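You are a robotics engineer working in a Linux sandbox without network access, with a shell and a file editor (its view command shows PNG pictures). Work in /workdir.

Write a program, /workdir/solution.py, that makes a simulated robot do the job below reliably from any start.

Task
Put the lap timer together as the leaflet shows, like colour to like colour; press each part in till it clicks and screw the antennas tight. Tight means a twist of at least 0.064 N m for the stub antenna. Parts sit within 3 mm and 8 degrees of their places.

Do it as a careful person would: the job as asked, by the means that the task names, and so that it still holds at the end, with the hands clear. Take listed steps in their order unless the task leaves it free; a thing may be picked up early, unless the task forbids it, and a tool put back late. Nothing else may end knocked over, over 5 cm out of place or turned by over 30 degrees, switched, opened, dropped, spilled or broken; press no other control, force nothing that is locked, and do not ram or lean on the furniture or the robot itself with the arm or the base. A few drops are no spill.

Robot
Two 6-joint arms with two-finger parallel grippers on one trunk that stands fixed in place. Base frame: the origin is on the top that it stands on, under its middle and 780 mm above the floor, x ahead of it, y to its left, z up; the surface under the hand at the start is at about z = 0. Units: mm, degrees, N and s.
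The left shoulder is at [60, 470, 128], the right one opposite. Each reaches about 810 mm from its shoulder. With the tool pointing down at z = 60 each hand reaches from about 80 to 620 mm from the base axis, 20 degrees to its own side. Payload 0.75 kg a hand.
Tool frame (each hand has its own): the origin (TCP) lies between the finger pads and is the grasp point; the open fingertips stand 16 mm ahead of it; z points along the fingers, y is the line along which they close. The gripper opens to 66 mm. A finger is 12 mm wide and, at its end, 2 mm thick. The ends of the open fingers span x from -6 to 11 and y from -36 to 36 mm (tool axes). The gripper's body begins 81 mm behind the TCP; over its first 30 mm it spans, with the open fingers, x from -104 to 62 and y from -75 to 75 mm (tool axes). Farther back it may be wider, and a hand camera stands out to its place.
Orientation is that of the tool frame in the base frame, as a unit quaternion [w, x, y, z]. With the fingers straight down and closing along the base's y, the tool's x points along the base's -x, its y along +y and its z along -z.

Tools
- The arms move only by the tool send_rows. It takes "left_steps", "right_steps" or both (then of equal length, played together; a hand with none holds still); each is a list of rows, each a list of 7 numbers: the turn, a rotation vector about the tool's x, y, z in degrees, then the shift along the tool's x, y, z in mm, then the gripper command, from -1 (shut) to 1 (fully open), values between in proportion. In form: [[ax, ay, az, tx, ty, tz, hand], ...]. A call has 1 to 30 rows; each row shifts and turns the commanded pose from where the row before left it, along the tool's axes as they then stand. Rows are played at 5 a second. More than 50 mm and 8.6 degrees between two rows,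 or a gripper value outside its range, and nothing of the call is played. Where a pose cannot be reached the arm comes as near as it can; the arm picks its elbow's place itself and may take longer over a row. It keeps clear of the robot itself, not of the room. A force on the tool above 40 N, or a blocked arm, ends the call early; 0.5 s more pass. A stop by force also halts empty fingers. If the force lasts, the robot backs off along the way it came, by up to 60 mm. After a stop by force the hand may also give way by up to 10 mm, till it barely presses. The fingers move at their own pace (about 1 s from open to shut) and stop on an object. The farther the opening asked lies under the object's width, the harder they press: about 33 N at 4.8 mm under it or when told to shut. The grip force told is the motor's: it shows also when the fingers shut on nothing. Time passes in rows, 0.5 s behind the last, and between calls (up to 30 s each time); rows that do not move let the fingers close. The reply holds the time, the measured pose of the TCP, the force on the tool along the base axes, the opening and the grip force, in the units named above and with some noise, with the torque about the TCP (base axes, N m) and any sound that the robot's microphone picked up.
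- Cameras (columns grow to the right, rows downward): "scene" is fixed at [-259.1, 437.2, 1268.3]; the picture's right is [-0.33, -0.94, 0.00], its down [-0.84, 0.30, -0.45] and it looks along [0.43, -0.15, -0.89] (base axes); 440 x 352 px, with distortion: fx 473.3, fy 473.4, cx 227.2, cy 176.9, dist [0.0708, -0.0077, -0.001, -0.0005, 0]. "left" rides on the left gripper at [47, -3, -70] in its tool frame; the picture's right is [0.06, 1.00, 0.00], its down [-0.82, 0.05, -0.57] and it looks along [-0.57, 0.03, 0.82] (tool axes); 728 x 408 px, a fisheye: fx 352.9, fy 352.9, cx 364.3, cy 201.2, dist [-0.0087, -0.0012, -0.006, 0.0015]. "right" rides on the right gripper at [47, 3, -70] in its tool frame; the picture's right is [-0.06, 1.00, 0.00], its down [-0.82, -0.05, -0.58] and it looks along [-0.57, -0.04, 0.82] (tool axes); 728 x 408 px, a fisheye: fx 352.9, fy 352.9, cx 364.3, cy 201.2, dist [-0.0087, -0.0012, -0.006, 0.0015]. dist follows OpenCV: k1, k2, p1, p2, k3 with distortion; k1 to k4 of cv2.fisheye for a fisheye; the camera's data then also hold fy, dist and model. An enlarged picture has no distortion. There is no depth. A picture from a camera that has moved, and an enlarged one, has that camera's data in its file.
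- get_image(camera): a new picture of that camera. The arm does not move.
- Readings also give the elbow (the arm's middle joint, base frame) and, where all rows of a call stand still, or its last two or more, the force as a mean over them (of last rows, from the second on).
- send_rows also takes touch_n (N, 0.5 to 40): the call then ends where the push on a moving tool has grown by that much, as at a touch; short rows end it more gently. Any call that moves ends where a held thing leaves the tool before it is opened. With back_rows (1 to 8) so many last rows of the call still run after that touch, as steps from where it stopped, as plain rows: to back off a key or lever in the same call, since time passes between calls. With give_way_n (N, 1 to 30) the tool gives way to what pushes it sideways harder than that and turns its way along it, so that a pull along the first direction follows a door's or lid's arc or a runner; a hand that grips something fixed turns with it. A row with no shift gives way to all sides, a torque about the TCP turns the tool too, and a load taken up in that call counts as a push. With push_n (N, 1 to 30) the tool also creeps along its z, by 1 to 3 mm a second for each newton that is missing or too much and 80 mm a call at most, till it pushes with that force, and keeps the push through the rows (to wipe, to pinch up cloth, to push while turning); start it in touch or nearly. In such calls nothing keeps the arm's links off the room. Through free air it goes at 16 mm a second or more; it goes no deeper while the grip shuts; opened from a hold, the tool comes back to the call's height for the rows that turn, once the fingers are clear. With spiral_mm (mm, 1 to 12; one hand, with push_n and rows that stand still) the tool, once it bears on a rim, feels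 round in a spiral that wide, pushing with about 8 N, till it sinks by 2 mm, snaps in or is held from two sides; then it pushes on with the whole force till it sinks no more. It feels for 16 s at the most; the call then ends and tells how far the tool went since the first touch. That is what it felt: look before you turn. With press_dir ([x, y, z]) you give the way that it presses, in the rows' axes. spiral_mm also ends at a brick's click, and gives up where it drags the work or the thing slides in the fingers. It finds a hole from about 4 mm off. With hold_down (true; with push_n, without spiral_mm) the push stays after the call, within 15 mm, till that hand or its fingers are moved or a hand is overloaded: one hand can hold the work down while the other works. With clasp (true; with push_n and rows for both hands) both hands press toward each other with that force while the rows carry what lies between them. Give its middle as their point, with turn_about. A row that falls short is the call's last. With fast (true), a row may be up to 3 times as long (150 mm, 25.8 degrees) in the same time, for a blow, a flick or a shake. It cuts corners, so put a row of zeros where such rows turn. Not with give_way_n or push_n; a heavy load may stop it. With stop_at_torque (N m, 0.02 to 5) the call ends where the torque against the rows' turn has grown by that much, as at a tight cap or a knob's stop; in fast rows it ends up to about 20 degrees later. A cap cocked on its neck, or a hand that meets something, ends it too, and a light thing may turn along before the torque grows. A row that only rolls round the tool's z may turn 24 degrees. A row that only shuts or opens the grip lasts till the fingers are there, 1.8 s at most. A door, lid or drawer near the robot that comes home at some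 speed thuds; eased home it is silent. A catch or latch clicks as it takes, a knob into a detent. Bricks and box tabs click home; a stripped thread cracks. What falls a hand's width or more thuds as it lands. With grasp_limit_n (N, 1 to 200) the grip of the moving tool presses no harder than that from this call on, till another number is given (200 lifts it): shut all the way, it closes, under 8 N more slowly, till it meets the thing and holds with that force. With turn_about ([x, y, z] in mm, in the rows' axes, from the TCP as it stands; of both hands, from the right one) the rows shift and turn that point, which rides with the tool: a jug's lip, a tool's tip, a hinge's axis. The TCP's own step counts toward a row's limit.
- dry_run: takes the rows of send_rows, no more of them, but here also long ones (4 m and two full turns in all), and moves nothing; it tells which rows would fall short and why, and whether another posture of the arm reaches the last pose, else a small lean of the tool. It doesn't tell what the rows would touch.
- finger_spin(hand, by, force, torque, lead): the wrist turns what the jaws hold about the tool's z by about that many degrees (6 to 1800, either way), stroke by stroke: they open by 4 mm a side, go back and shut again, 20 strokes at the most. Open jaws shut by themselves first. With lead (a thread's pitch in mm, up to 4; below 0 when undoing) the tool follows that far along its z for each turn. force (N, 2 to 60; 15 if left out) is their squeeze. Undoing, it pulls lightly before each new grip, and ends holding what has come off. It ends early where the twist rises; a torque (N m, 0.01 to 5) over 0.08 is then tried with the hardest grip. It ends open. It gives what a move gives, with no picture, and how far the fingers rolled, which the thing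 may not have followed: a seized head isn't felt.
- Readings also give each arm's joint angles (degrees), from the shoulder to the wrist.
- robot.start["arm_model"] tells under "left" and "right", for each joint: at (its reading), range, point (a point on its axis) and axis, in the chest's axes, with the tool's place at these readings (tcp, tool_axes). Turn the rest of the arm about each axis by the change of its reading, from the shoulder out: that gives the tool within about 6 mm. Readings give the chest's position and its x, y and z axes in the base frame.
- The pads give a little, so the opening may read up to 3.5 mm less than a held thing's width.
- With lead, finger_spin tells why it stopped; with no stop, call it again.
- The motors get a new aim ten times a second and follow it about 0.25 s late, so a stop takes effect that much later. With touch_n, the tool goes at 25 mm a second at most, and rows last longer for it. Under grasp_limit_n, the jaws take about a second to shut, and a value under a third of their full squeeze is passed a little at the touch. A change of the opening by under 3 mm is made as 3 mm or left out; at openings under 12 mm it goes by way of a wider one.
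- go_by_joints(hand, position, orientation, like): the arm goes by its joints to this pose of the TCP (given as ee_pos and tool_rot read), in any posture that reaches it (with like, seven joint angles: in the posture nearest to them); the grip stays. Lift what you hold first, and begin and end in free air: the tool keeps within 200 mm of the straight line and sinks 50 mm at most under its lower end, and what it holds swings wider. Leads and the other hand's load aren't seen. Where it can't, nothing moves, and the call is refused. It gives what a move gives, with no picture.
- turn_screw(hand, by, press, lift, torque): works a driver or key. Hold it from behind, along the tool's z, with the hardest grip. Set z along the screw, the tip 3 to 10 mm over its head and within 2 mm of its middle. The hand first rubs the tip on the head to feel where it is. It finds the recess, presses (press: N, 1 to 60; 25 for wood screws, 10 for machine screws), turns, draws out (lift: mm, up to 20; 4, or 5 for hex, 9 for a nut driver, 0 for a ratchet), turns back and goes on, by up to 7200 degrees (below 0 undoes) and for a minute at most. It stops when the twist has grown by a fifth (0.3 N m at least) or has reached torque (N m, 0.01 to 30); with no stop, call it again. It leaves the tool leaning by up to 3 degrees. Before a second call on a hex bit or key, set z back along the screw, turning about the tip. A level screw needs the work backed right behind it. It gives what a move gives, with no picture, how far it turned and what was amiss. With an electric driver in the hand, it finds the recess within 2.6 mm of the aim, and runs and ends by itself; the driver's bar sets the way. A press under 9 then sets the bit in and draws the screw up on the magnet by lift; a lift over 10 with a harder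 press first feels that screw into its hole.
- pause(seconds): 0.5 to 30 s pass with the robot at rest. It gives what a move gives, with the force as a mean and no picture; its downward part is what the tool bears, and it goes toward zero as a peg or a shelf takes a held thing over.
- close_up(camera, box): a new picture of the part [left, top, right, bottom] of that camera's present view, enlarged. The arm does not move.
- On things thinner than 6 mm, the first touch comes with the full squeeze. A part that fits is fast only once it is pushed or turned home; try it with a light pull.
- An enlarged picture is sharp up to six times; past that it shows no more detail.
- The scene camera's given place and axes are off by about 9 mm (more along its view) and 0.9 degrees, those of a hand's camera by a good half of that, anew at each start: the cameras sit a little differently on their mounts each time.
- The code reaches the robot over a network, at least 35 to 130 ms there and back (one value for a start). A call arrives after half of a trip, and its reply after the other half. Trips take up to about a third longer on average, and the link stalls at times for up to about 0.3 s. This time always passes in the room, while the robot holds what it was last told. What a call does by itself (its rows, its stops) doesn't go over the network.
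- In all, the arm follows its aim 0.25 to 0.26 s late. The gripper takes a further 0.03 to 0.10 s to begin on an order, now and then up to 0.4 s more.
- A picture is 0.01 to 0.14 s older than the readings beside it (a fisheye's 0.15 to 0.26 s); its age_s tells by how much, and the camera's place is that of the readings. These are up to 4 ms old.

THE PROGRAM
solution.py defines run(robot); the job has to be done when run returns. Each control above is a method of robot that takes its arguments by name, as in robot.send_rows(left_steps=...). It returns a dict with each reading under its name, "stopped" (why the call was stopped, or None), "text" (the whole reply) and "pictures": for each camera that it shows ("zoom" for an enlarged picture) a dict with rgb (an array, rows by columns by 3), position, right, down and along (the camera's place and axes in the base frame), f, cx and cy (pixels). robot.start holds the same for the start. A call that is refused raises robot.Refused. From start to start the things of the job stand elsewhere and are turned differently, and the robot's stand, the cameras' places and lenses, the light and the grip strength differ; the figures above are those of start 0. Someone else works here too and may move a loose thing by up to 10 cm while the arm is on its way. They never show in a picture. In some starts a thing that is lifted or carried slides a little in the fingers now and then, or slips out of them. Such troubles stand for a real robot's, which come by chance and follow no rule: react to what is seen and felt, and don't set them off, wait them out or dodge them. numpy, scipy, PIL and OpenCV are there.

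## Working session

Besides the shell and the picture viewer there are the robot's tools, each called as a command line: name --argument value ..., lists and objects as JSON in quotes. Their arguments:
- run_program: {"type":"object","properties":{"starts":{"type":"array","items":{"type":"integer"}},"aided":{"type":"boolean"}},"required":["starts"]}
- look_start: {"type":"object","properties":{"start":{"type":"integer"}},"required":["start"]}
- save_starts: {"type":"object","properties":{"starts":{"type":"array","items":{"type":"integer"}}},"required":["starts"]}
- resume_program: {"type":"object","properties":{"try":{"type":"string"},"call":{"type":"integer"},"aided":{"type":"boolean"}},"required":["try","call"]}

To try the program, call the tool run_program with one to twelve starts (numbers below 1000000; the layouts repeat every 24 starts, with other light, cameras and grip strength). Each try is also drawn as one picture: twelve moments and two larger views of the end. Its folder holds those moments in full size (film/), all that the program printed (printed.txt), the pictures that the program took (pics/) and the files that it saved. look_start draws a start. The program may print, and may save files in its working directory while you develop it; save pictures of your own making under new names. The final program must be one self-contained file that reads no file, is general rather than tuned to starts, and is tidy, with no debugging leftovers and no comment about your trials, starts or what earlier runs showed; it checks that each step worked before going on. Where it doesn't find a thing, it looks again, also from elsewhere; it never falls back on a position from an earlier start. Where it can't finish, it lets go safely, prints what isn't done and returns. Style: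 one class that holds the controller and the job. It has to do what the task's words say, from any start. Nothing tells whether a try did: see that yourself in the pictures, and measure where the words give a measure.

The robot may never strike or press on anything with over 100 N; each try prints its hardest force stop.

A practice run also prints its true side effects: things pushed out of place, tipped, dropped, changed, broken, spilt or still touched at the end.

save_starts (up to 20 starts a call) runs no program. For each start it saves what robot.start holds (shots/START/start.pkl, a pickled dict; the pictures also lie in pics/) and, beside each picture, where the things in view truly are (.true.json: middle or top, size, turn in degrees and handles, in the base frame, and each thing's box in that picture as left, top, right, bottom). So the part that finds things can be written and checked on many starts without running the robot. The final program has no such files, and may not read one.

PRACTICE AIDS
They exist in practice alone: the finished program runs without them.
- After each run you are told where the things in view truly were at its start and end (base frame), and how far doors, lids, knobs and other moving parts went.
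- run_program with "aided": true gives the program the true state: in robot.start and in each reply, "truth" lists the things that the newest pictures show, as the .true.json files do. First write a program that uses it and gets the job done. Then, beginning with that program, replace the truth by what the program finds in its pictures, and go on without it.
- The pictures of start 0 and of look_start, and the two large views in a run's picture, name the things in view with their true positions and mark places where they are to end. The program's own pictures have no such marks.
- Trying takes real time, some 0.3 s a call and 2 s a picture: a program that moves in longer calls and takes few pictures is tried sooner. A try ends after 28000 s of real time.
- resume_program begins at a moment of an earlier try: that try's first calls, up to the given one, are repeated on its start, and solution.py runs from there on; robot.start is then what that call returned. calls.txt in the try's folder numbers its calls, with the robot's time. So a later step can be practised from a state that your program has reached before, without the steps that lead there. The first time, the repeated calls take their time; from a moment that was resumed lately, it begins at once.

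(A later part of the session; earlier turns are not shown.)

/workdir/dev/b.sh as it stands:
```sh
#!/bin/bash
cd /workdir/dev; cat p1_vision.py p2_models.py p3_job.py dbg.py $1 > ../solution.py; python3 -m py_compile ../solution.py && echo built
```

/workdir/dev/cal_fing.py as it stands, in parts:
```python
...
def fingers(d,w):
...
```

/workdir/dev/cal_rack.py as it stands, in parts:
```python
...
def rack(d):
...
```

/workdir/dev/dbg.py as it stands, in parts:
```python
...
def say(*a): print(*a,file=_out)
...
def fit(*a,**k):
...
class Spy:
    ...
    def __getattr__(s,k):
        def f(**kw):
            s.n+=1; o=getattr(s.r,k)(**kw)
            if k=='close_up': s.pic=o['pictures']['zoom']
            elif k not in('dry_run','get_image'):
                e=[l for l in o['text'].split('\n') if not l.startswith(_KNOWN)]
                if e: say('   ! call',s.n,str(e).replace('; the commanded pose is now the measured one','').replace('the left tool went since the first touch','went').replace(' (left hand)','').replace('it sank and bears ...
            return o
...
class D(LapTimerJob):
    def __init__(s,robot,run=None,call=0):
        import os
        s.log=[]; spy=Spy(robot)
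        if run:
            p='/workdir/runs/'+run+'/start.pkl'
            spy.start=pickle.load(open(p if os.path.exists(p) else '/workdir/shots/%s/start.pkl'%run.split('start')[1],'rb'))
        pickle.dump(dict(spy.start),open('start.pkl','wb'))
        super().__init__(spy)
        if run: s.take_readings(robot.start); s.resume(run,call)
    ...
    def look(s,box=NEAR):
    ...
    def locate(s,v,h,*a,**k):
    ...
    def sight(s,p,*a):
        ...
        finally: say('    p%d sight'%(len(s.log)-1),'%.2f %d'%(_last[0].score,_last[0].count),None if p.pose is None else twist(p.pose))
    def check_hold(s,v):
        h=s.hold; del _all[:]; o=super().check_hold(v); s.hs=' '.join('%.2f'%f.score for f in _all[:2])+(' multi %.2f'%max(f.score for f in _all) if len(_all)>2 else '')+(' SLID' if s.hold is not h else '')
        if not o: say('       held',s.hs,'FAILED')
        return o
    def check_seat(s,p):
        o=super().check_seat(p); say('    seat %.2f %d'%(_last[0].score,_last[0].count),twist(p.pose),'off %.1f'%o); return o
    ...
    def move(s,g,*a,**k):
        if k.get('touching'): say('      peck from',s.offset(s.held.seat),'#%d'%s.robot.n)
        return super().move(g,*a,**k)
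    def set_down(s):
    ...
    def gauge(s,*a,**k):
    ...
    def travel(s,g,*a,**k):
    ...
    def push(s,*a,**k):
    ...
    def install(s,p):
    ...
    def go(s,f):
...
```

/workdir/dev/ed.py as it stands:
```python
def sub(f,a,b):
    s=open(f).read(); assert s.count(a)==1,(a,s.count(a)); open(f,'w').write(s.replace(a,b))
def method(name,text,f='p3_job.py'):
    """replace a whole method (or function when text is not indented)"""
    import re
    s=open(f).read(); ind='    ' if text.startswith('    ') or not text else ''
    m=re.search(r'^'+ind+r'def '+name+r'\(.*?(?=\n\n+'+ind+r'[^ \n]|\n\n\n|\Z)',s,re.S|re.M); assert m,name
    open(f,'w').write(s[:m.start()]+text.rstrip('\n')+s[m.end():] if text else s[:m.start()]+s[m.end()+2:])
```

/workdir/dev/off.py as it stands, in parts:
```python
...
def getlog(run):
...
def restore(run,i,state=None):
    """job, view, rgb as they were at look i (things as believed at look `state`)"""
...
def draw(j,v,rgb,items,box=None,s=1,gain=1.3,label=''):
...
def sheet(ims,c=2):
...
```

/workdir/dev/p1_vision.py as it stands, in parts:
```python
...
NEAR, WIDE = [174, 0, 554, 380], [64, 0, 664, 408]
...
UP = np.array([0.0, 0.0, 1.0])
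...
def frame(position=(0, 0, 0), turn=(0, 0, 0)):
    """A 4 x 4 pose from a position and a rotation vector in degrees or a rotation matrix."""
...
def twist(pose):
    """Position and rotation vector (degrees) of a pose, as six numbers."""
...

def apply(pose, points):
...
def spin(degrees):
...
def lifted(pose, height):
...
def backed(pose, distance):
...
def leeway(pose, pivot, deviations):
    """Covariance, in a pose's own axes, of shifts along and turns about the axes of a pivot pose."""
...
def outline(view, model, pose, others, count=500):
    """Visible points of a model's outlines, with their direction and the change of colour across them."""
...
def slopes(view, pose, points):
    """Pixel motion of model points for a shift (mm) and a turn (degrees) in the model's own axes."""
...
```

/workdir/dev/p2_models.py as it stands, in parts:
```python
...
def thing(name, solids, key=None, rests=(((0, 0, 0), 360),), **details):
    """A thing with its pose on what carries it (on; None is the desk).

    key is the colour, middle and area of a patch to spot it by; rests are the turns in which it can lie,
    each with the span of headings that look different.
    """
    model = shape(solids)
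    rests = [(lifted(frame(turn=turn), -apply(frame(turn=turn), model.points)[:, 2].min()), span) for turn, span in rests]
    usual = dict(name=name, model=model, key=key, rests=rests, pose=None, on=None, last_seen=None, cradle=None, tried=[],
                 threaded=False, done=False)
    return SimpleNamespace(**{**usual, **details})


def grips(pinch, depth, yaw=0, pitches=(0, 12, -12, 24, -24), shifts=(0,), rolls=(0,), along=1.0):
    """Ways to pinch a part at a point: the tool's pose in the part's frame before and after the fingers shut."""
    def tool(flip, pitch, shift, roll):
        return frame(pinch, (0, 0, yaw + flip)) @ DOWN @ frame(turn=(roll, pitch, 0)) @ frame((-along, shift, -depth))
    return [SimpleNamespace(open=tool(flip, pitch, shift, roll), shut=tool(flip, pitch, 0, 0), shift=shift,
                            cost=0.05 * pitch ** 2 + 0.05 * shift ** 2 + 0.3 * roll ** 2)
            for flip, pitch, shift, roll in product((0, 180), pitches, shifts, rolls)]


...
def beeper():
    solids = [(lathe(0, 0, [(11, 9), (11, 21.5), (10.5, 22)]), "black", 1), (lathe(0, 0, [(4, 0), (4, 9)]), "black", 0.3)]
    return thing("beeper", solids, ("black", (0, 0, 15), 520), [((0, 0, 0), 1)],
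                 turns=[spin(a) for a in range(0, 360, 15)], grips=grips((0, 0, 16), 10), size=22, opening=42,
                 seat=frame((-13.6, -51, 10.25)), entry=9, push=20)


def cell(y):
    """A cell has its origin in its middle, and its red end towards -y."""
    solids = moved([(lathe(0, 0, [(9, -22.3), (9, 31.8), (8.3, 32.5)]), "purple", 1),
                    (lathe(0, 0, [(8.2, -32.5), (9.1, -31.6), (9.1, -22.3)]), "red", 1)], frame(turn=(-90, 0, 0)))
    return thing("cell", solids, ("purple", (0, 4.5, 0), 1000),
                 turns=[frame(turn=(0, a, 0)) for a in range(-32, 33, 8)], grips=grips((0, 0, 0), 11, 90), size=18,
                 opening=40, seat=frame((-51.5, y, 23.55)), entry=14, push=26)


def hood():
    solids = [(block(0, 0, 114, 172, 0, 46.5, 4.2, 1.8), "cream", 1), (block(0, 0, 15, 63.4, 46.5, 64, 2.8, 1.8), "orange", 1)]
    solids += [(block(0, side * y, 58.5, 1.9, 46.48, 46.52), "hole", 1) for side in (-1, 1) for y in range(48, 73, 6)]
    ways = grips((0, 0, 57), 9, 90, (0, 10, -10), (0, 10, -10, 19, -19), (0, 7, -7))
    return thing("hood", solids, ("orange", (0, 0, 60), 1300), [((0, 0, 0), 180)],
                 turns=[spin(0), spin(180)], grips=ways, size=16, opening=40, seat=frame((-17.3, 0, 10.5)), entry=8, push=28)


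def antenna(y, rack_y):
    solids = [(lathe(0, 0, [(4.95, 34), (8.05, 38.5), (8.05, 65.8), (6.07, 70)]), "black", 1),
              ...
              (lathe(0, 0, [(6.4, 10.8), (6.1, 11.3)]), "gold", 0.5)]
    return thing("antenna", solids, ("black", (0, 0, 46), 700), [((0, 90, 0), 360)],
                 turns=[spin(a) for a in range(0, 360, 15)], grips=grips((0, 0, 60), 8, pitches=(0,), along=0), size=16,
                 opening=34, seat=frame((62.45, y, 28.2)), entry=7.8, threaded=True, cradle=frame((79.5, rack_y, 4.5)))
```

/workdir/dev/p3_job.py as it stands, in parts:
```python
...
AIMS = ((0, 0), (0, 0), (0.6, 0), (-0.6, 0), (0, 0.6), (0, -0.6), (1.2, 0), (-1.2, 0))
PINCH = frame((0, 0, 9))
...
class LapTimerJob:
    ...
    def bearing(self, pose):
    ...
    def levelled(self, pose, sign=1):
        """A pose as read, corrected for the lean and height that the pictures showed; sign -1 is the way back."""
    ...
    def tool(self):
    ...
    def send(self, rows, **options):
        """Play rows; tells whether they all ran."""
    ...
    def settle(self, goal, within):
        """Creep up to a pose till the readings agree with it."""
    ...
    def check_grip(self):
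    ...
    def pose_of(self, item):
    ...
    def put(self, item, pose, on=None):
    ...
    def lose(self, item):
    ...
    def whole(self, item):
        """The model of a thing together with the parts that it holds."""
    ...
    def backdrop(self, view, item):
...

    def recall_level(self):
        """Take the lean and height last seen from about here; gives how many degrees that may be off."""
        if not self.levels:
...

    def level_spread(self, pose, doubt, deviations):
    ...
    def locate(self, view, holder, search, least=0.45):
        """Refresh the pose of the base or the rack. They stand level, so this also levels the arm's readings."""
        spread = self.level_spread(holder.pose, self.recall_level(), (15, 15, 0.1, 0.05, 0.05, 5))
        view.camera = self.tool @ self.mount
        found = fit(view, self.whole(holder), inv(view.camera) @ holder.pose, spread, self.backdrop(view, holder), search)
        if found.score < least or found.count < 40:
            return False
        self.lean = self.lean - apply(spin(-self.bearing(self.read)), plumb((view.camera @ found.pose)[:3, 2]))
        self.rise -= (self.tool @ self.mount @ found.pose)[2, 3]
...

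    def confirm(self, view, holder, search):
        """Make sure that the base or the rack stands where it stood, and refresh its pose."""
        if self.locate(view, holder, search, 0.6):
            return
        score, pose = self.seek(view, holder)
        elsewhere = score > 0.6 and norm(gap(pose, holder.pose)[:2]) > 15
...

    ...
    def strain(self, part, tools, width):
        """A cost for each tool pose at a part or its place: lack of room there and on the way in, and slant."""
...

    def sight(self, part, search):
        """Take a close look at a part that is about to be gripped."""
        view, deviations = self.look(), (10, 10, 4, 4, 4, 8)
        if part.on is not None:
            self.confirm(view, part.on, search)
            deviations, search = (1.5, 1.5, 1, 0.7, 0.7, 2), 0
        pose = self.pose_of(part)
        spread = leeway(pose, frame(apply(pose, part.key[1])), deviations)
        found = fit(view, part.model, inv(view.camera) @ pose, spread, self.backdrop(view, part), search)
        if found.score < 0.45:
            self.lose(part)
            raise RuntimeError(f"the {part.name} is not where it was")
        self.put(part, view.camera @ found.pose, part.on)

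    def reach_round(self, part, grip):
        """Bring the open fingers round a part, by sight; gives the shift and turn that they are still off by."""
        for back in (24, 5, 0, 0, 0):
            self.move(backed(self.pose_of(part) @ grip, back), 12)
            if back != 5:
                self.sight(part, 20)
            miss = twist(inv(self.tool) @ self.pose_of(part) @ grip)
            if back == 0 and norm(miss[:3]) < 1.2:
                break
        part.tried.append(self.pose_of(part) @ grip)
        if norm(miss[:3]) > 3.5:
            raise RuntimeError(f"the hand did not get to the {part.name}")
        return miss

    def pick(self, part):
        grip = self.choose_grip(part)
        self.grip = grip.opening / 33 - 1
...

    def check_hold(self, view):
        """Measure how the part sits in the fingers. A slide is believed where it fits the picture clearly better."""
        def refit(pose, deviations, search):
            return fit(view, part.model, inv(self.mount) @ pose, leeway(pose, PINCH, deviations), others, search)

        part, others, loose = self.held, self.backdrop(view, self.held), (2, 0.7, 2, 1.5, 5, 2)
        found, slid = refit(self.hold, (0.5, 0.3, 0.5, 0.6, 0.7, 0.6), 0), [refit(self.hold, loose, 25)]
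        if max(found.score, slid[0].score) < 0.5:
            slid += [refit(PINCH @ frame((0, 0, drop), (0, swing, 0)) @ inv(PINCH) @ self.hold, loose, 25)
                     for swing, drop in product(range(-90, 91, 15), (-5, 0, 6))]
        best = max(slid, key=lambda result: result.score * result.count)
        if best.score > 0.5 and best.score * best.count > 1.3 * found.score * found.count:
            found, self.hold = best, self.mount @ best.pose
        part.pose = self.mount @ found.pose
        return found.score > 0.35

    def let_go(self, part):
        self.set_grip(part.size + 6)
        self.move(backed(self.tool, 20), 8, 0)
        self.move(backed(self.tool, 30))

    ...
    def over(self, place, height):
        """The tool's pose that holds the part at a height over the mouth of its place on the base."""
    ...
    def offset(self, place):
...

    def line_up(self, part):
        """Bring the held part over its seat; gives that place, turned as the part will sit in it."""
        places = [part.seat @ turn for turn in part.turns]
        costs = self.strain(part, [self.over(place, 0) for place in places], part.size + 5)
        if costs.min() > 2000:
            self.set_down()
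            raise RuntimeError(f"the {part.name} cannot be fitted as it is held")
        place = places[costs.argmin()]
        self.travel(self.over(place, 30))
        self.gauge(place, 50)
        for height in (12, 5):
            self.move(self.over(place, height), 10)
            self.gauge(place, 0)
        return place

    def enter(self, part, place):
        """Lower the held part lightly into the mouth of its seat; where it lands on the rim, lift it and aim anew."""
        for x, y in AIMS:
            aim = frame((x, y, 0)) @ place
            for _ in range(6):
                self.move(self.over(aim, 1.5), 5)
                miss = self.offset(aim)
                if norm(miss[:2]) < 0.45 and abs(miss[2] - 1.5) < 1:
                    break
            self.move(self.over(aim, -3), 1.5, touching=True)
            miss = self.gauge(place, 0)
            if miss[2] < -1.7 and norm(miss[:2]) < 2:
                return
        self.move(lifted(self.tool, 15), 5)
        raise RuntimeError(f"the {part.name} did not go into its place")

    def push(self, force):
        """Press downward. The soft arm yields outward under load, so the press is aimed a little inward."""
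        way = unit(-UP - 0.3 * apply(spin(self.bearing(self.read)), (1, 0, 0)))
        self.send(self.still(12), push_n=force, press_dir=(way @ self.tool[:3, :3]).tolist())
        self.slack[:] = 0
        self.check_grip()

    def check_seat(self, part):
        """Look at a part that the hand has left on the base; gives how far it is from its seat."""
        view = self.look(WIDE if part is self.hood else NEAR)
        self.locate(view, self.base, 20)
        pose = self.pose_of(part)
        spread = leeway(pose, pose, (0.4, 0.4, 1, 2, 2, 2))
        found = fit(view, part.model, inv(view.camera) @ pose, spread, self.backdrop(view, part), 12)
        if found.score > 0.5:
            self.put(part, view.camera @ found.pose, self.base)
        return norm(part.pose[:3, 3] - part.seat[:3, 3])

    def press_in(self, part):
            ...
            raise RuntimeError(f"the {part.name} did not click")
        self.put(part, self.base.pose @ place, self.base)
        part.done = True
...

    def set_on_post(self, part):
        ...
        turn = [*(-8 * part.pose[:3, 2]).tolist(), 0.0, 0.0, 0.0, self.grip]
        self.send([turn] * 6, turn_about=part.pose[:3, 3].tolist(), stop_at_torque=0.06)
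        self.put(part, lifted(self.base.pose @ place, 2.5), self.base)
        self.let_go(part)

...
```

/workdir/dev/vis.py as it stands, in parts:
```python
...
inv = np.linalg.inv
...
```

```bash
cd /workdir/dev; cat > /tmp/e.py <<'EOF'
import sys; sys.path.insert(0,'/workdir/dev')
from ed import *
f='p3_job.py'; m='p2_models.py'
sub(m,'''    each with the span of headings that look different.
''','''    each with the span of headings that look different; a round thing has an axis. A part goes into its seat along
    a path, given from the seat's mouth, which lies by entry above the seat.
''')
sub(m,'''                 threaded=False, done=False)''','''                 axis=None, path=(frame((0, 0, 1.5)), frame((0, 0, -3.5))), threaded=False, done=False)''')
sub(m,"pitches=(0, 12, -12, 24, -24), shifts","pitches=(0, 12, -12, 24, -24, 35, -35, 45, -45), shifts")
sub(m,'''("black", (0, 0, 15), 520), [((0, 0, 0), 1)],
''','''("black", (0, 0, 15), 520), [((0, 0, 0), 1), ((0, 90, 0), 360)], axis=2,
''')
sub(m,'''    """A cell has its origin in its middle, and its red end towards -y."""''','''    """A cell has its origin in its middle, and its red end towards -y. It is slid in aslant, against the black plate."""''')
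sub(m,'''    return thing("cell", solids, ("purple", (0, 4.5, 0), 1000),
''','''    path = [frame((0, along, height), (tilt, 0, 0)) for along, height, tilt in ((-2.5, 4, -7), (-2.5, -1, -7), (2.2, -1, -7), (1.8, -6, 0))]
    return thing("cell", solids, ("purple", (0, 4.5, 0), 1000), axis=1, path=path,
''')
sub(m,'''("black", (0, 0, 46), 700), [((0, 90, 0), 360)],
''','''("black", (0, 0, 46), 700), [((0, 90, 0), 360)], axis=2,
''')
method('sight','''    def sight(self, part, search):
        """Take a close look at a part that is about to be gripped."""
        view, deviations = self.look(), np.array([10, 10, 4, 4, 4, 8]) * (1 if search > 25 else 0.4)
        if part.on is not None:
            self.confirm(view, part.on, search)
            deviations, search = (1.5, 1.5, 1, 0.7, 0.7, 2), 0
        pose = self.pose_of(part)
        found = self.refit(view, part, pose, leeway(pose, frame(apply(pose, part.key[1])), deviations), search)
        if found.score < 0.45:
            self.lose(part)
            raise RuntimeError(f"the {part.name} is not where it was")
        self.put(part, found.pose, part.on)
''')
sub(f,'''    def recall_level(self):''','''    def refit(self, view, part, pose, spread, search):
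        """Fit a part near a pose in the base frame; a round part keeps its turn about its axis."""
        free = np.where(np.arange(-3, 3) == part.axis, 0.01, 1)
        found = fit(view, part.model, inv(view.camera) @ pose, spread * np.outer(free, free), self.backdrop(view, part), search)
        found.pose = view.camera @ found.pose
        return found

    def recall_level(self):''')
method('reach_round','''    def reach_round(self, part, grip):
        """Bring the open fingers round a part, by sight; gives the shift and turn that they are still off by."""
        self.move(backed(self.pose_of(part) @ grip, 24), 12)
        self.sight(part, 20)
        self.move(backed(self.pose_of(part) @ grip, 5), 12)
        for _ in range(3):
            self.settle(self.pose_of(part) @ grip, 0.8)
            self.sight(part, 20)
            miss = twist(inv(self.tool) @ self.pose_of(part) @ grip)
            if norm(miss[:3]) < 1.5:
                break
        part.tried.append(self.pose_of(part) @ grip)
        if norm(miss[:3]) > 3.5:
            raise RuntimeError(f"the hand did not get to the {part.name}")
        return miss
''')
method('check_hold','''    def check_hold(self, view):
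        """Measure how the part sits in the fingers. A slide is believed where it fits the picture clearly better."""
        def refit(hold, deviations=(2, 0.7, 2, 1.5, 5, 2), search=25):
            return self.refit(view, part, self.tool @ hold, leeway(hold, PINCH, deviations), search)

        part = self.held
        found = refit(self.hold, (0.5, 0.3, 0.5, 0.6, 0.7, 0.6), 0)
        if found.count < 40:
            part.pose = self.hold
            return True
        slid = [refit(self.hold)]
        if max(found.score, slid[0].score) < 0.5:
            slid += [refit(PINCH @ frame((0, 0, drop), (0, swing, 0)) @ inv(PINCH) @ self.hold)
                     for swing, drop in product(range(-90, 91, 15), (-5, 0, 6))]
        best = max(slid, key=lambda result: result.score * result.count)
        if best.score > 0.5 and best.score * best.count > 1.3 * found.score * found.count:
            found, self.hold = best, inv(self.tool) @ best.pose
        self.put(part, found.pose, self.hand)
        return found.score > 0.35
''')
method('over','''    def over(self, place, height=0):
        """The tool's pose that holds the part at a height over the mouth of its place on the base."""
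        return lifted(self.base.pose @ place @ inv(self.held.pose), self.held.entry + height)
''')
sub(f,"[self.over(place, 0) for place in places]","[self.over(place) for place in places]")
sub(f,"        self.gauge(place, 50)\n        for height in (12, 5):","        self.gauge(place, 80)\n        for height in (14, 7):")
method('enter','''    def enter(self, part, place):
        """Lower the held part lightly into the mouth of its seat; where it lands on the rim, lift it and aim anew."""
        for x, y in AIMS:
            aim = frame((x, y, 0)) @ part.seat
            first, *others = [self.over(aim @ step @ inv(part.seat) @ place) for step in part.path]
            self.settle(first, 0.45)
            for pose in others:
                self.move(pose, 1.5, touching=True)
            miss = self.gauge(place, 0)
            if -2 < miss[2] < -0.4 and norm(miss[:2]) < 1.2:
                self.move(lifted(self.tool, -3), 1.5, touching=True)
                miss = self.gauge(place, 0)
            if miss[2] < -2 and norm(miss[:2]) < 2.5:
                return
        self.move(lifted(self.tool, 15), 5)
        raise RuntimeError(f"the {part.name} did not go into its place")
''')
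method('push','''    def push(self, force):
        """Press downward with a force. The soft arm yields outward under load, so the press is aimed a little inward."""
        way = -UP - 0.3 * apply(spin(self.bearing(self.read)), (1, 0, 0))
        self.send([[0.0, 0.0, 0.0, *(1.2 * way @ self.tool[:3, :3]).tolist(), self.grip]] * 24, touch_n=force)
        self.check_grip()
''')
method('check_seat','''    def check_seat(self, part):
        """Look at a part that the hand has left on the base; gives how far it is from its seat."""
        view = self.look(WIDE if part is self.hood else NEAR)
        self.locate(view, self.base, 20)
        pose = self.pose_of(part)
        found = self.refit(view, part, pose, leeway(pose, pose, (0.4, 0.4, 1, 2, 2, 2)), 12)
        if found.score > 0.5:
            self.put(part, found.pose, self.base)
        return norm(part.pose[:3, 3] - part.seat[:3, 3])
''')
sub('dbg.py',"        if k.get('touching'): say('      peck from',s.offset(s.held.seat),'#%d'%s.robot.n)\n        return super().move(g,*a,**k)",
"        if k.get('touching') and not s.touch: say('      peck from',s.offset(s.held.seat),'#%d'%s.robot.n)\n        s.touch=k.get('touching')\n        return super().move(g,*a,**k)")
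sub('dbg.py',"s.log=[]; spy","s.log=[]; s.touch=False; spy")
EOF
python3 /tmp/e.py
cat > x4.py <<'EOF'
def run(robot):
    j=D(robot,'023_start3',378)
    def f():
        for part in j.parts:
            if not part.done: j.install(part)
    j.go(f)
EOF
./b.sh x4.py
```

```text
built
```

resume_program --try "023_start3" --call 378

```text
start 3: the program ran to its end; ended at 500 s after 37 calls; force stops 0; side effects: lt hood is still touched; picture: runs/025_start3/film.png
truly, at the start (base frame, mm): red receiver card middle [193.0, 42.0, 24.0], turned -90.0 degrees; yellow receiver card middle [193.0, 134.0, 24.0], turned -90.0 degrees; green receiver card middle [193.0, -4.0, 24.0], turned -90.0 degrees; blue receiver card middle [193.0, 88.0, 24.0], turned -90.0 degrees; processor card middle [238.0, 107.0, 24.0], turned -90.0 degrees; round beeper middle [173.0, 225.0, 11.0], turned -142.0 degrees; purple cell middle [436.0, 25.0, 9.0], turned 46.0 degrees; purple cell middle [149.0, 311.0, 9.0], turned -76.0 degrees; timer hood middle [327.0, 485.0, 32.0], turned -167.0 degrees; stub antenna middle [353.0, 134.0, 39.0], turned -90.0 degrees; stub antenna middle [353.0, 88.0, 39.0], turned -90.0 degrees; stub antenna middle [353.0, 42.0, 39.0], turned -90.0 degrees; stub antenna middle [353.0, -4.0, 39.0], turned -90.0 degrees; timer parts rack middle [272.0, 65.0, 10.0], turned -90.0 degrees; timer base middle [297.0, 290.0, 18.0], turned -90.0 degrees; flight battery middle [367.0, -250.0, 19.0], turned -90.0 degrees
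truly, at the end (base frame, mm): red receiver card middle [315.0, 347.0, 31.0], turned -90.0 degrees; yellow receiver card middle [315.0, 309.0, 32.0], turned -90.0 degrees; green receiver card middle [314.0, 272.0, 32.0], turned -90.0 degrees; blue receiver card middle [315.0, 233.0, 32.0], turned -90.0 degrees; processor card middle [280.0, 317.0, 31.0], turned -90.0 degrees; round beeper middle [283.0, 239.0, 23.0], turned -123.0 degrees; purple cell middle [245.0, 329.0, 23.0], turned -90.0 degrees; purple cell middle [245.0, 251.0, 23.0], turned -90.0 degrees; timer hood middle [283.0, 289.0, 82.0], turned 90.0 degrees; stub antenna middle [353.0, 135.0, 39.0], turned -90.0 degrees; stub antenna middle [353.0, 89.0, 39.0], turned -90.0 degrees; stub antenna middle [353.0, 43.0, 39.0], turned -90.0 degrees; stub antenna middle [352.0, -3.0, 39.0], turned -90.0 degrees; timer base middle [297.0, 290.0, 18.0], turned -90.0 degrees; timer parts rack middle [271.0, 66.0, 10.0], turned -90.0 degrees; spare motor middle [312.0, -453.0, 20.0], turned -35.0 degrees
~^^^^^^
  File "solution.py", line 1066, in press_in
    place = self.line_up(part)
  File "solution.py", line 1026, in line_up
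    self.gauge(place, 80)
    ~~~~~~~~~~^^^^^^^^^^^
  File "solution.py", line 1230, in gauge
    o=super().gauge(*a,**k); h=s.held; say('       held',s.hs,twist(DOWN@h.pose),'miss',o); return o
  File "solution.py", line 1011, in gauge
    self.confirm(view, self.base, search)
    ~~~~~~~~~~~~^^^^^^^^^^^^^^^^^^^^^^^^^
  File "solution.py", line 768, in confirm
    raise RuntimeError(f"the {holder.name} is not where it was")
RuntimeError: the base is not where it was
```

```bash
cd /workdir/dev; cut -c1-180 ../runs/025_start3/dbg.txt | head -50; python3 -c "
from off import *
print(len(getlog('025_start3')))
log=getlog('025_start3'); n=len(log)
ims=[]
for i in (n-5,n-4,n-2,n-1):
    j,v,rgb=restore('025_start3',i); ims.append(draw(j,v,rgb,[j.base,j.hood],s=0.7,label='p%d'%i))
sheet(ims,2)"
```

```text
===== cell #378 p0
   travelled 2s #379 t 452.4 tool [250.9 251.8  78.7   0.7  -0.4 -90.9] F [0.2, -0.56, -4.6] T [-0.09, -0.2, -0.04] w 16.8 elb 443.0
    p0 base 0.73 228 [300.4 292.   -0.7] lean [-0.4 -1.1] rise -1.1 
       held 0.79 0.74 [-1.6  0.  -9.  -0.3 -0.3 90.3] miss [ 4.1 -0.1 32.4]
    p1 base 0.73 203 [300.2 291.6  -0.7] lean [-0.3 -1.2] rise -0.5 
       held 0.77 0.73 [-1.6 -0.  -9.1 -0.3 -0.3 90.1] miss [-0.8 -1.2 15.6]
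    p2 base 0.68 202 [300.4 291.8  -0.8] lean [-0.4 -1.2] rise -0.6 
       held 0.74 0.52 [-1.6  0.  -9.  -0.3 -0.3 90.2] miss [0.3 0.3 7.1]
      peck from [-0.5 -2.3  3.6] #390
    p3 base 0.69 213 [300.1 291.9  -0.8] lean [-0.4 -1.3] rise -0.6 
       held 0.74 0.68 [-1.6 -0.  -9.  -0.3 -0.3 90.3] miss [ 1.1  1.1 -2.7]
   before #394 t 468.0 tool [249.1 253.2  43.9  -0.2  -1.4 -91.2] F [-2.4, 0.3, -0.8] T [-0.26, -0.1, 0.07] w 16.8 elb 431.0
   ! call 395 ['heard: snap', "stopped in row 22: the force on the tool changed by as much as was asked; the commanded pose now lies on the row's line, as far along as the tool got
   pushed #396 t 474.6 tool [246.4 252.2  30.4   0.1  -2.8 -90.9] F [0.96, -0.83, 1.2] T [0.04, 0.09, 0.02] w 16.8 elb 426.1
    p4 base 0.74 292 [300.1 292.2  -0.9] lean [-0.5 -1.1] rise -1.0 
    seat 0.99 290 [-51.5 -38.3  23.9   2.8  -0.    0.2] off 0.8
===== hood #400 p5
   grip cost 1 tool [329.2 488.4  66.3  -0.3   0.2  12.3] open 40 0.6s
   travelled 4s #401 t 483.7 tool [326.5 485.2 152.3  -1.6  -0.2  11.9] F [-4.37, -0.42, -2.41] T [-0.01, -0.16, 0.03] w 40.0 elb 468.9
    p5 seek hood 0.97 [326.4 484.5  -0.7   0.4   0.3 102.1] 0s
   grip cost 1 tool [327.9 484.6  65.3   0.1   0.5  12.1] open 40 0.5s
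   travelled 2s #403 t 486.0 tool [329.1 484.5 120.6   0.2   0.3  12.1] F [0.45, 0.55, 2.44] T [-0.09, 0.24, 0.03] w 40.0 elb 469.9
    p6 sight 0.85 749 [326.3 484.4  -0.7   0.2   0.4 102. ]
    p7 sight 0.83 747 [326.5 484.3  -0.4   0.4   0.5 102. ]
    p8 sight 0.82 671 [326.5 484.2  -0.3   0.6   0.6 101.9]
   grip #410 t 492.3 tool [328.3 485.2  65.4  -0.1   0.6  11.8] F [1.13, 0.44, 4.15] T [-0.11, 0.31, 0.0] w 15.2 elb 470.9
   travelled 7s #414 t 499.9 tool [284.  290.7 115.3   0.4   0.2 -91. ] F [0.17, -0.17, 1.29] T [0.23, 0.14, -0.04] w 15.2 elb 460.0
    p9 base 0.00 0 [300.1 292.2  -0.9] lean [-0.5 -1.1] rise -1.0 FAILED
    p9 seek base 0.00 None 0s
    p9 base 0.00 0 [300.1 292.2  -0.9] lean [-0.5 -1.1] rise -1.0 FAILED
TROUBLE the base is not where it was
Traceback (most recent call last):
  File "solution.py", line 1249, in go
    try: f()
         ~^^
  File "solution.py", line 1263, in f
    if not part.done: j.install(part)
                      ~~~~~~~~~^^^^^^
  File "solution.py", line 1242, in install
    try: return super().install(p)
                ~~~~~~~~~~~~~~~^^^
  File "solution.py", line 1137, in install
    self.set_on_post(part) if part.threaded else self.press_in(part)
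                                                 ~~~~~~~~~~~~~^^^^^^
  File "solution.py", line 1066, in press_in
    place = self.line_up(part)
  File "solution.py", line 1026, in line_up
    self.gauge(place, 80)
    ~~~~~~~~~~^^^^^^^^^^^
  File "solution.py", line 1230, in gauge
10Traceback (most recent call last):
  File "<string>", line 7, in <module>
    j,v,rgb=restore('025_start3',i); ims.append(draw(j,v,rgb,[j.base,j.hood],s=0.7,label='p%d'%i))
                                                ~~~~^^^^^^^^^^^^^^^^^^^^^^^^^^^^^^^^^^^^^^^^^^^^^
  File "/workdir/dev/off.py", line 40, in draw
    p=inv(v.camera)@j.pose_of(it); m=outline(v,j.whole(it),p,j.backdrop(v,it)); px=project(v,apply(p,m.points))
      ~~~~~~~~~~~~~^~~~~~~~~~~~~~
ValueError: matmul: Input operand 1 does not have enough dimensions (has 0, gufunc core with signature (n?,k),(k,m?)->(n?,m?) requires 1)
```

View /workdir/v/a.png

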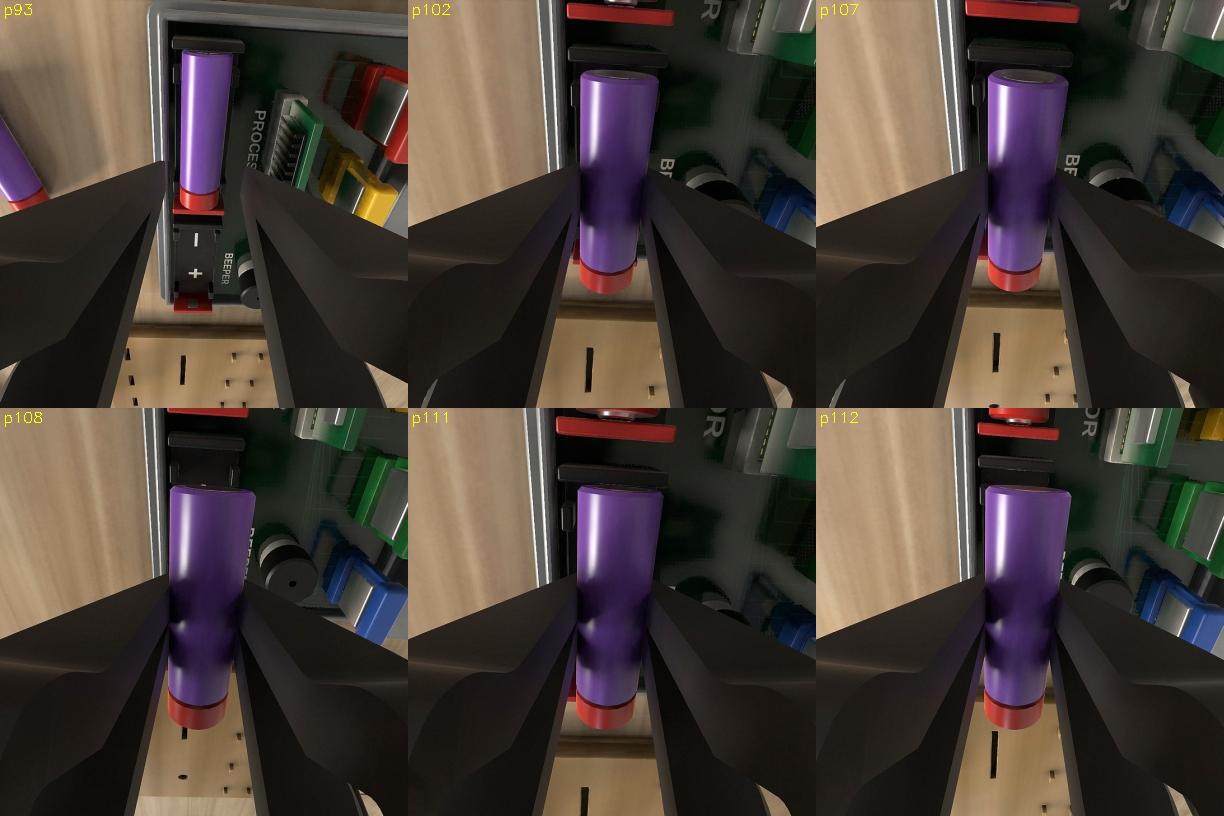

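```bash
cd /workdir/dev; python3 show.py 025_start3 8 9 -s 0.7 -c 2 -raw
```

```text
(728, 728, 3)
```

View /workdir/v/a.png

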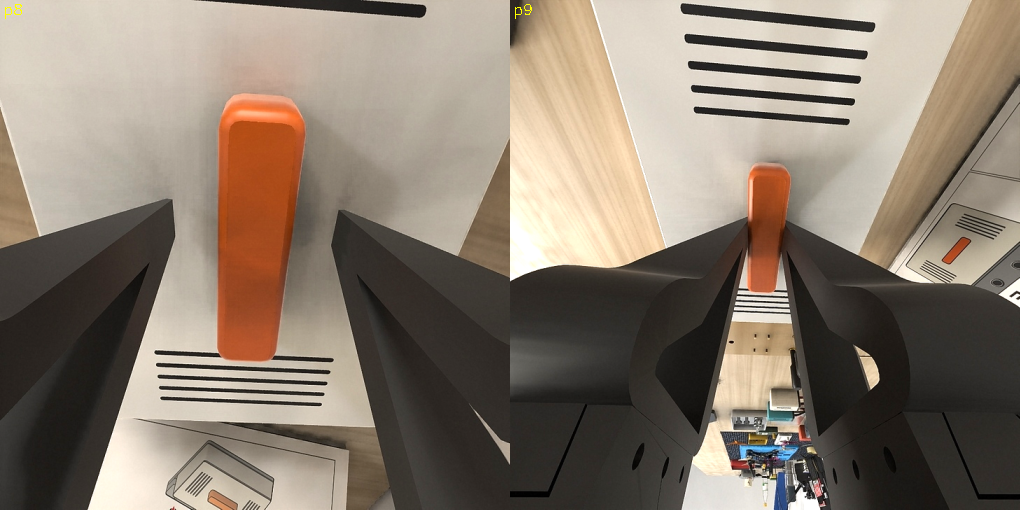

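```bash
cd /workdir/dev; cat > t11.py <<'EOF'
from off import *
j,v,rgb=restore('025_start3',9)
print(v.f,v.centre,v.size, twist(inv(j.tool)@v.camera))
h=j.hood
for turn in (0,180):
  for off in ((-100,0,42),(-85,0,42),(-70,0,42),(-7,0,42),(-9,0,10),(-7,0,5),(-4,0,2),(0,0,1.5),(0,0,-3),(0,0,-8)):
    tool=j.over(frame(off)@h.seat@spin(turn)); j.read=j.levelled(tool,-1); v.camera=j.tool@j.mount
    p=inv(v.camera)@j.base.pose; M=j.whole(j.base); m=outline(v,M,p,j.backdrop(v,j.base))
    s=''
    if len(m.points)>10:
        rows=np.einsum("ni,nij->nj",m.out,slopes(v,p,m.points)); H=rows.T@(rows*m.weight[:,None])/9+inv(j.level_spread(j.base.pose,0.6,(15,15,.1,.05,.05,5)))
        s=np.round(np.sqrt(np.diag(inv(H))),2).tolist()
    print(turn,off,len(m.points),s)
EOF
python3 t11.py
```

```text
253.5 [364.6 358.9] [728 728] [ 45.9  -2.8 -65.3 -28.3 -26.3  83.2]
0 (-100, 0, 42) 265 [0.51, 0.21, 0.53, 0.29, 0.25, 0.28]
0 (-85, 0, 42) 220 [0.52, 0.23, 0.57, 0.32, 0.29, 0.31]
0 (-70, 0, 42) 156 [0.6, 0.3, 0.68, 0.33, 0.29, 0.33]
0 (-7, 0, 42) 0 
0 (-9, 0, 10) 53 [0.83, 0.74, 0.95, 0.55, 0.52, 0.66]
0 (-7, 0, 5) 57 [0.72, 0.72, 0.87, 0.55, 0.5, 0.64]
0 (-4, 0, 2) 54 [0.85, 0.7, 0.91, 0.55, 0.52, 0.65]
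0 (0, 0, 1.5) 49 [0.74, 0.71, 0.92, 0.54, 0.52, 0.64]
0 (0, 0, -3) 54 [0.68, 0.7, 0.86, 0.52, 0.51, 0.63]
0 (0, 0, -8) 62 [0.64, 0.64, 0.8, 0.5, 0.5, 0.6]
180 (-100, 0, 42) 274 [0.44, 0.19, 0.47, 0.29, 0.26, 0.28]
180 (-85, 0, 42) 243 [0.45, 0.2, 0.5, 0.3, 0.27, 0.27]
180 (-70, 0, 42) 193 [0.48, 0.23, 0.58, 0.3, 0.27, 0.26]
180 (-7, 0, 42) 0 
180 (-9, 0, 10) 68 [0.7, 0.59, 0.86, 0.53, 0.5, 0.56]
180 (-7, 0, 5) 65 [0.67, 0.55, 0.86, 0.56, 0.5, 0.57]
180 (-4, 0, 2) 64 [0.61, 0.59, 0.86, 0.57, 0.49, 0.57]
180 (0, 0, 1.5) 55 [0.7, 0.6, 0.91, 0.57, 0.52, 0.59]
180 (0, 0, -3) 63 [0.65, 0.56, 0.85, 0.58, 0.5, 0.58]
180 (0, 0, -8) 66 [0.63, 0.55, 0.83, 0.57, 0.5, 0.56]
```

```bash
cd /workdir/dev; cat > /tmp/e.py <<'EOF'
import sys; sys.path.insert(0,'/workdir/dev')
from ed import *
f='p3_job.py'; m='p2_models.py'
sub(m,'''A part goes into its seat along
    a path, given from the seat's mouth, which lies by entry above the seat.
''','''A part is looked at from its
    stations and then goes in along its path; both count from the mouth of its seat, which lies by entry above the seat.
''')
sub(m,'''                 axis=None, path=(frame((0, 0, 1.5)), frame((0, 0, -3.5))), threaded=False, done=False)''',
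'''                 axis=None, box=NEAR, stations=((0, 0, 30), (0, 0, 14), (0, 0, 7)), path=(frame((0, 0, 1.5)), frame((0, 0, -3.5))),
                 threaded=False, done=False)''')
sub(m,'''def hood():
''','''def hood():
    """The hood hides the base from the camera, so it is first held to one side."""
''')
sub(m,'''[((0, 0, 0), 180)],
''','''[((0, 0, 0), 180)], box=WIDE,
                 stations=((-85, 0, 44), (-4, 0, 44), (-4, 0, 16), (-4, 0, 6)),
''')
method('over','''    def mouth(self):
        return self.base.pose @ lifted(self.held.seat, self.held.entry)

    def over(self, turn, step):
        """The tool's pose that holds the part, turned as it will sit, a step away from the mouth of its seat."""
        return self.mouth() @ step @ turn @ inv(self.held.pose)
''')
method('offset','')
method('gauge','''    def gauge(self, search):
        """Look at the held part and the base together; gives the part's offset from the mouth of its seat."""
        part = self.held
        view = self.look(part.box)
        self.confirm(view, self.base, search)
        if not self.check_hold(view):
            self.set_down()
            raise RuntimeError(f"the {part.name} has shifted in the fingers")
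        return (inv(self.mouth()) @ self.pose_of(part))[:3, 3]
''')
method('line_up','''    def line_up(self, part):
        """Bring the held part close over its seat; gives the turn in which it will sit."""
        costs = self.strain(part, [self.over(turn, frame()) for turn in part.turns], part.size + 5)
        if costs.min() > 2000:
            self.set_down()
            raise RuntimeError(f"the {part.name} cannot be fitted as it is held")
        turn = part.turns[costs.argmin()]
        self.travel(self.over(turn, frame(part.stations[0])))
        self.gauge(80)
        for station in part.stations[1:]:
            self.move(self.over(turn, frame(station)), 10)
            self.gauge(0)
        return turn
''')
method('enter','''    def enter(self, part, turn):
        """Lower the held part lightly into the mouth of its seat; where it lands on the rim, lift it and aim anew."""
        for x, y in AIMS:
            first, *others = [self.over(turn, frame((x, y, 0)) @ step) for step in part.path]
            self.settle(first, 0.45)
            for pose in others:
                self.move(pose, 1.5, touching=True)
            miss = self.gauge(0)
            if -2 < miss[2] < -0.4 and norm(miss[:2]) < 1.2:
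                self.move(lifted(self.tool, -3), 1.5, touching=True)
                miss = self.gauge(0)
            if miss[2] < -2 and norm(miss[:2]) < 2.5:
                return
        self.move(lifted(self.tool, 15), 5)
        raise RuntimeError(f"the {part.name} did not go into its place")
''')
sub(f,"self.grip]] * 24, touch_n","self.grip]] * 30, touch_n")
sub(f,"self.look(WIDE if part is self.hood else NEAR)","self.look(part.box)")
sub(f,'''        place = self.line_up(part)
        self.clicked = False
        self.enter(part, place)
''','''        turn = self.line_up(part)
        self.clicked = False
        self.enter(part, turn)
''')
sub(f,"self.put(part, self.base.pose @ place, self.base)","self.put(part, self.base.pose @ part.seat @ turn, self.base)")
sub(f,'''        place = self.line_up(part)
        self.enter(part, place)
        self.push(4)
        turn = [''','''        turn = self.line_up(part)
        self.enter(part, turn)
        self.push(4)
        row = [''')
sub(f,"self.send([turn] * 6,","self.send([row] * 6,")
sub(f,"lifted(self.base.pose @ place, 2.5)","lifted(self.base.pose @ part.seat @ turn, 2.5)")
sub(f,'''        if self.locate(view, holder, search, 0.6):
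            return
''','''        hidden = len(outline(view, holder.model, inv(view.camera) @ holder.pose, self.backdrop(view, holder)).points) < 40
        if self.locate(view, holder, search, 0.6) or hidden:
            return
''')
sub('dbg.py',"s.offset(s.held.seat)","(inv(s.mouth())@s.pose_of(s.held))[:3,3]")
sub('dbg.py','''.replace(' (left hand)','')''','''.replace(' (left hand)','').replace("the force on the tool changed by as much as was asked; the commanded pose now lies on the row's line, as far along as the tool got",'touch')''')
EOF
python3 /tmp/e.py; sed -i "s/'023_start3',378/'025_start3',400/" x4.py;  ./b.sh x4.py; sed -n 398,402p ../runs/025_start3/calls.txt; wc -l ../runs/025_start3/calls.txt
```

```text
built
398 477.4 s send_rows
399 478.5 s send_rows
400 478.6 s close_up
401 483.7 s send_rows
402 483.8 s close_up
415 ../runs/025_start3/calls.txt
```

resume_program --try "025_start3" --call 400

```text
start 3: the program ran to its end; ended at 509 s after 22 calls; force stops 0; side effects: lt hood is still touched; picture: runs/026_start3/film.png
truly, at the start (base frame, mm): red receiver card middle [193.0, 42.0, 24.0], turned -90.0 degrees; yellow receiver card middle [193.0, 134.0, 24.0], turned -90.0 degrees; green receiver card middle [193.0, -4.0, 24.0], turned -90.0 degrees; blue receiver card middle [193.0, 88.0, 24.0], turned -90.0 degrees; processor card middle [238.0, 107.0, 24.0], turned -90.0 degrees; round beeper middle [173.0, 225.0, 11.0], turned -142.0 degrees; purple cell middle [436.0, 25.0, 9.0], turned 46.0 degrees; purple cell middle [149.0, 311.0, 9.0], turned -76.0 degrees; timer hood middle [327.0, 485.0, 32.0], turned -167.0 degrees; stub antenna middle [353.0, 134.0, 39.0], turned -90.0 degrees; stub antenna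 middle [353.0, 88.0, 39.0], turned -90.0 degrees; stub antenna middle [353.0, 42.0, 39.0], turned -90.0 degrees; stub antenna middle [353.0, -4.0, 39.0], turned -90.0 degrees; timer parts rack middle [272.0, 65.0, 10.0], turned -90.0 degrees; timer base middle [297.0, 290.0, 18.0], turned -90.0 degrees; flight battery middle [367.0, -250.0, 19.0], turned -90.0 degrees
truly, at the end (base frame, mm): red receiver card middle [315.0, 347.0, 31.0], turned -90.0 degrees; yellow receiver card middle [315.0, 309.0, 32.0], turned -90.0 degrees; green receiver card middle [314.0, 272.0, 32.0], turned -90.0 degrees; blue receiver card middle [315.0, 233.0, 32.0], turned -90.0 degrees; processor card middle [280.0, 317.0, 31.0], turned -90.0 degrees; round beeper middle [283.0, 239.0, 23.0], turned -123.0 degrees; purple cell middle [245.0, 329.0, 23.0], turned -90.0 degrees; purple cell middle [245.0, 251.0, 23.0], turned -90.0 degrees; timer hood middle [277.0, 290.0, 65.0], turned 90.0 degrees; stub antenna middle [353.0, 135.0, 39.0], turned -90.0 degrees; stub antenna middle [353.0, 89.0, 39.0], turned -90.0 degrees; stub antenna middle [353.0, 43.0, 39.0], turned -90.0 degrees; stub antenna middle [352.0, -3.0, 39.0], turned -90.0 degrees; timer base middle [297.0, 290.0, 18.0], turned -90.0 degrees; timer parts rack middle [271.0, 66.0, 10.0], turned -90.0 degrees; spare motor middle [312.0, -453.0, 20.0], turned -35.0 degrees
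     ~~~~~~~~~~~~~^^^^^^
  File "solution.py", line 1068, in press_in
    turn = self.line_up(part)
  File "solution.py", line 1032, in line_up
    self.gauge(0)
    ~~~~~~~~~~^^^
  File "solution.py", line 1232, in gauge
    o=super().gauge(*a,**k); h=s.held; say('       held',s.hs,twist(DOWN@h.pose),'miss',o); return o
  File "solution.py", line 1015, in gauge
    self.confirm(view, self.base, search)
    ~~~~~~~~~~~~^^^^^^^^^^^^^^^^^^^^^^^^^
  File "solution.py", line 772, in confirm
    raise RuntimeError(f"the {holder.name} is not where it was")
RuntimeError: the base is not where it was
```

```bash
cd /workdir/dev; grep -v "^  File\|^    [a-z~]*\^\|~~" ../runs/026_start3/dbg.txt | cut -c1-180 | sed -n 9,26p; python3 -c "
from off import *
log=getlog('026_start3'); n=len(log)
ims=[]
for i,st in ((n-3,n-2),(n-1,n-1)):
    j,v,rgb=restore('026_start3',i,st); j.put(j.hood,j.tool@j.hold,j.hand); ims.append(draw(j,v,rgb,[j.base,j.hood],s=0.9,gain=1,label='p%d'%i))
sheet(ims,2)"
```

```text
   grip cost 1 tool [322.  483.2  65.2  -0.2  -0.2  12. ] open 40 0.6s
   travelled 3s #405 t 488.6 tool [321.6 483.7 120.2  -0.   -0.4  11.9] F [0.43, 0.09, 2.65] T [-0.09, 0.2, -0.01] w 40.4 elb 469.0
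    p2 sight 0.90 805 [327.3 484.3  -1.1  -0.    0.1 102.1]
    p3 sight 0.83 767 [326.6 484.   -1.7   0.1   0.4 102. ]
    p4 sight 0.80 656 [326.8 484.1  -0.8   0.1   0.5 101.9]
   grip #413 t 496.1 tool [328.8 484.8  64.2  -0.5   0.3  11.9] F [-4.77, -0.47, 0.29] T [0.1, 0.09, -0.03] w 15.2 elb 470.8
   travelled 12s #417 t 503.8 tool [196.7 292.5 128.7   0.2   0.5 -90.9] F [0.18, -0.51, 1.97] T [0.2, 0.08, 0.0] w 15.2 elb 513.0
    p5 base 0.74 206 [300.4 292.7  -0.8] lean [-0.4 -1. ] rise -1.2 
       held 0.80 0.80 [  0.3   0.2 -65.6  -1.3  -1.9  90.1] miss [-85.3  -1.1  44.5]
    p6 base 0.00 0 [300.4 292.7  -0.8] lean [-0.4 -1. ] rise -1.2 FAILED
       held 0.79 0.80 [  0.3   0.2 -65.6  -1.4  -1.9  90.1] miss [-6.1  0.4 40. ]
    p7 base 0.88 35 [300.4 292.7  -0.8] lean [-0.5 -1.1] rise -1.0 FAILED
    p7 seek base 0.00 None 0s
    p7 base 0.88 35 [300.4 292.7  -0.8] lean [-0.5 -1.1] rise -1.0 FAILED
TROUBLE the base is not where it was
Traceback (most recent call last):
```

View /workdir/v/a.png

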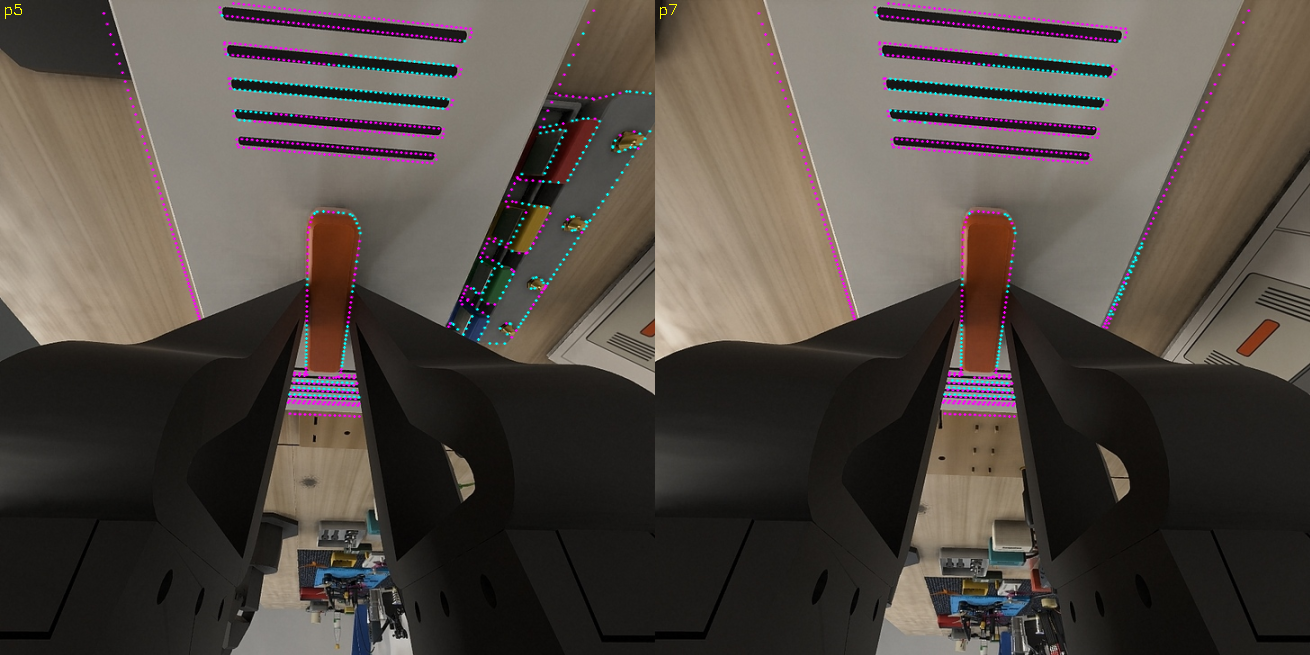

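```bash
cd /workdir/dev; cat > /tmp/e.py <<'EOF'
import sys; sys.path.insert(0,'/workdir/dev')
from ed import *
f='p3_job.py'; m='p2_models.py'
sub(f,'''        hidden = len(outline(view, holder.model, inv(view.camera) @ holder.pose, self.backdrop(view, holder)).points) < 40
        if self.locate(view, holder, search, 0.6) or hidden:
''','''        if self.locate(view, holder, search, 0.6):
''')
sub(f,'''        """Refresh the pose of the base or the rack. They stand level, so this also levels the arm's readings."""
        spread = self.level_spread(holder.pose, self.recall_level(), (15, 15, 0.1, 0.05, 0.05, 5))
''','''        """Refresh the pose of the base or the rack; false where the picture speaks against it.

        They stand level, so this also levels the arm's readings.
        """
        shift = 15 if search else 2
        spread = self.level_spread(holder.pose, self.recall_level(), (shift, shift, 0.1, 0.05, 0.05, shift / 3))
''')
sub(f,'''        if found.score < least or found.count < 40:
            return False
''','''        if found.score < least or found.count < 50:
            return found.count < 50
''')
EOF
python3 /tmp/e.py; sed -i "s/'025_start3',400/'026_start3',417/" x4.py;  ./b.sh x4.py
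```

```text
built
```

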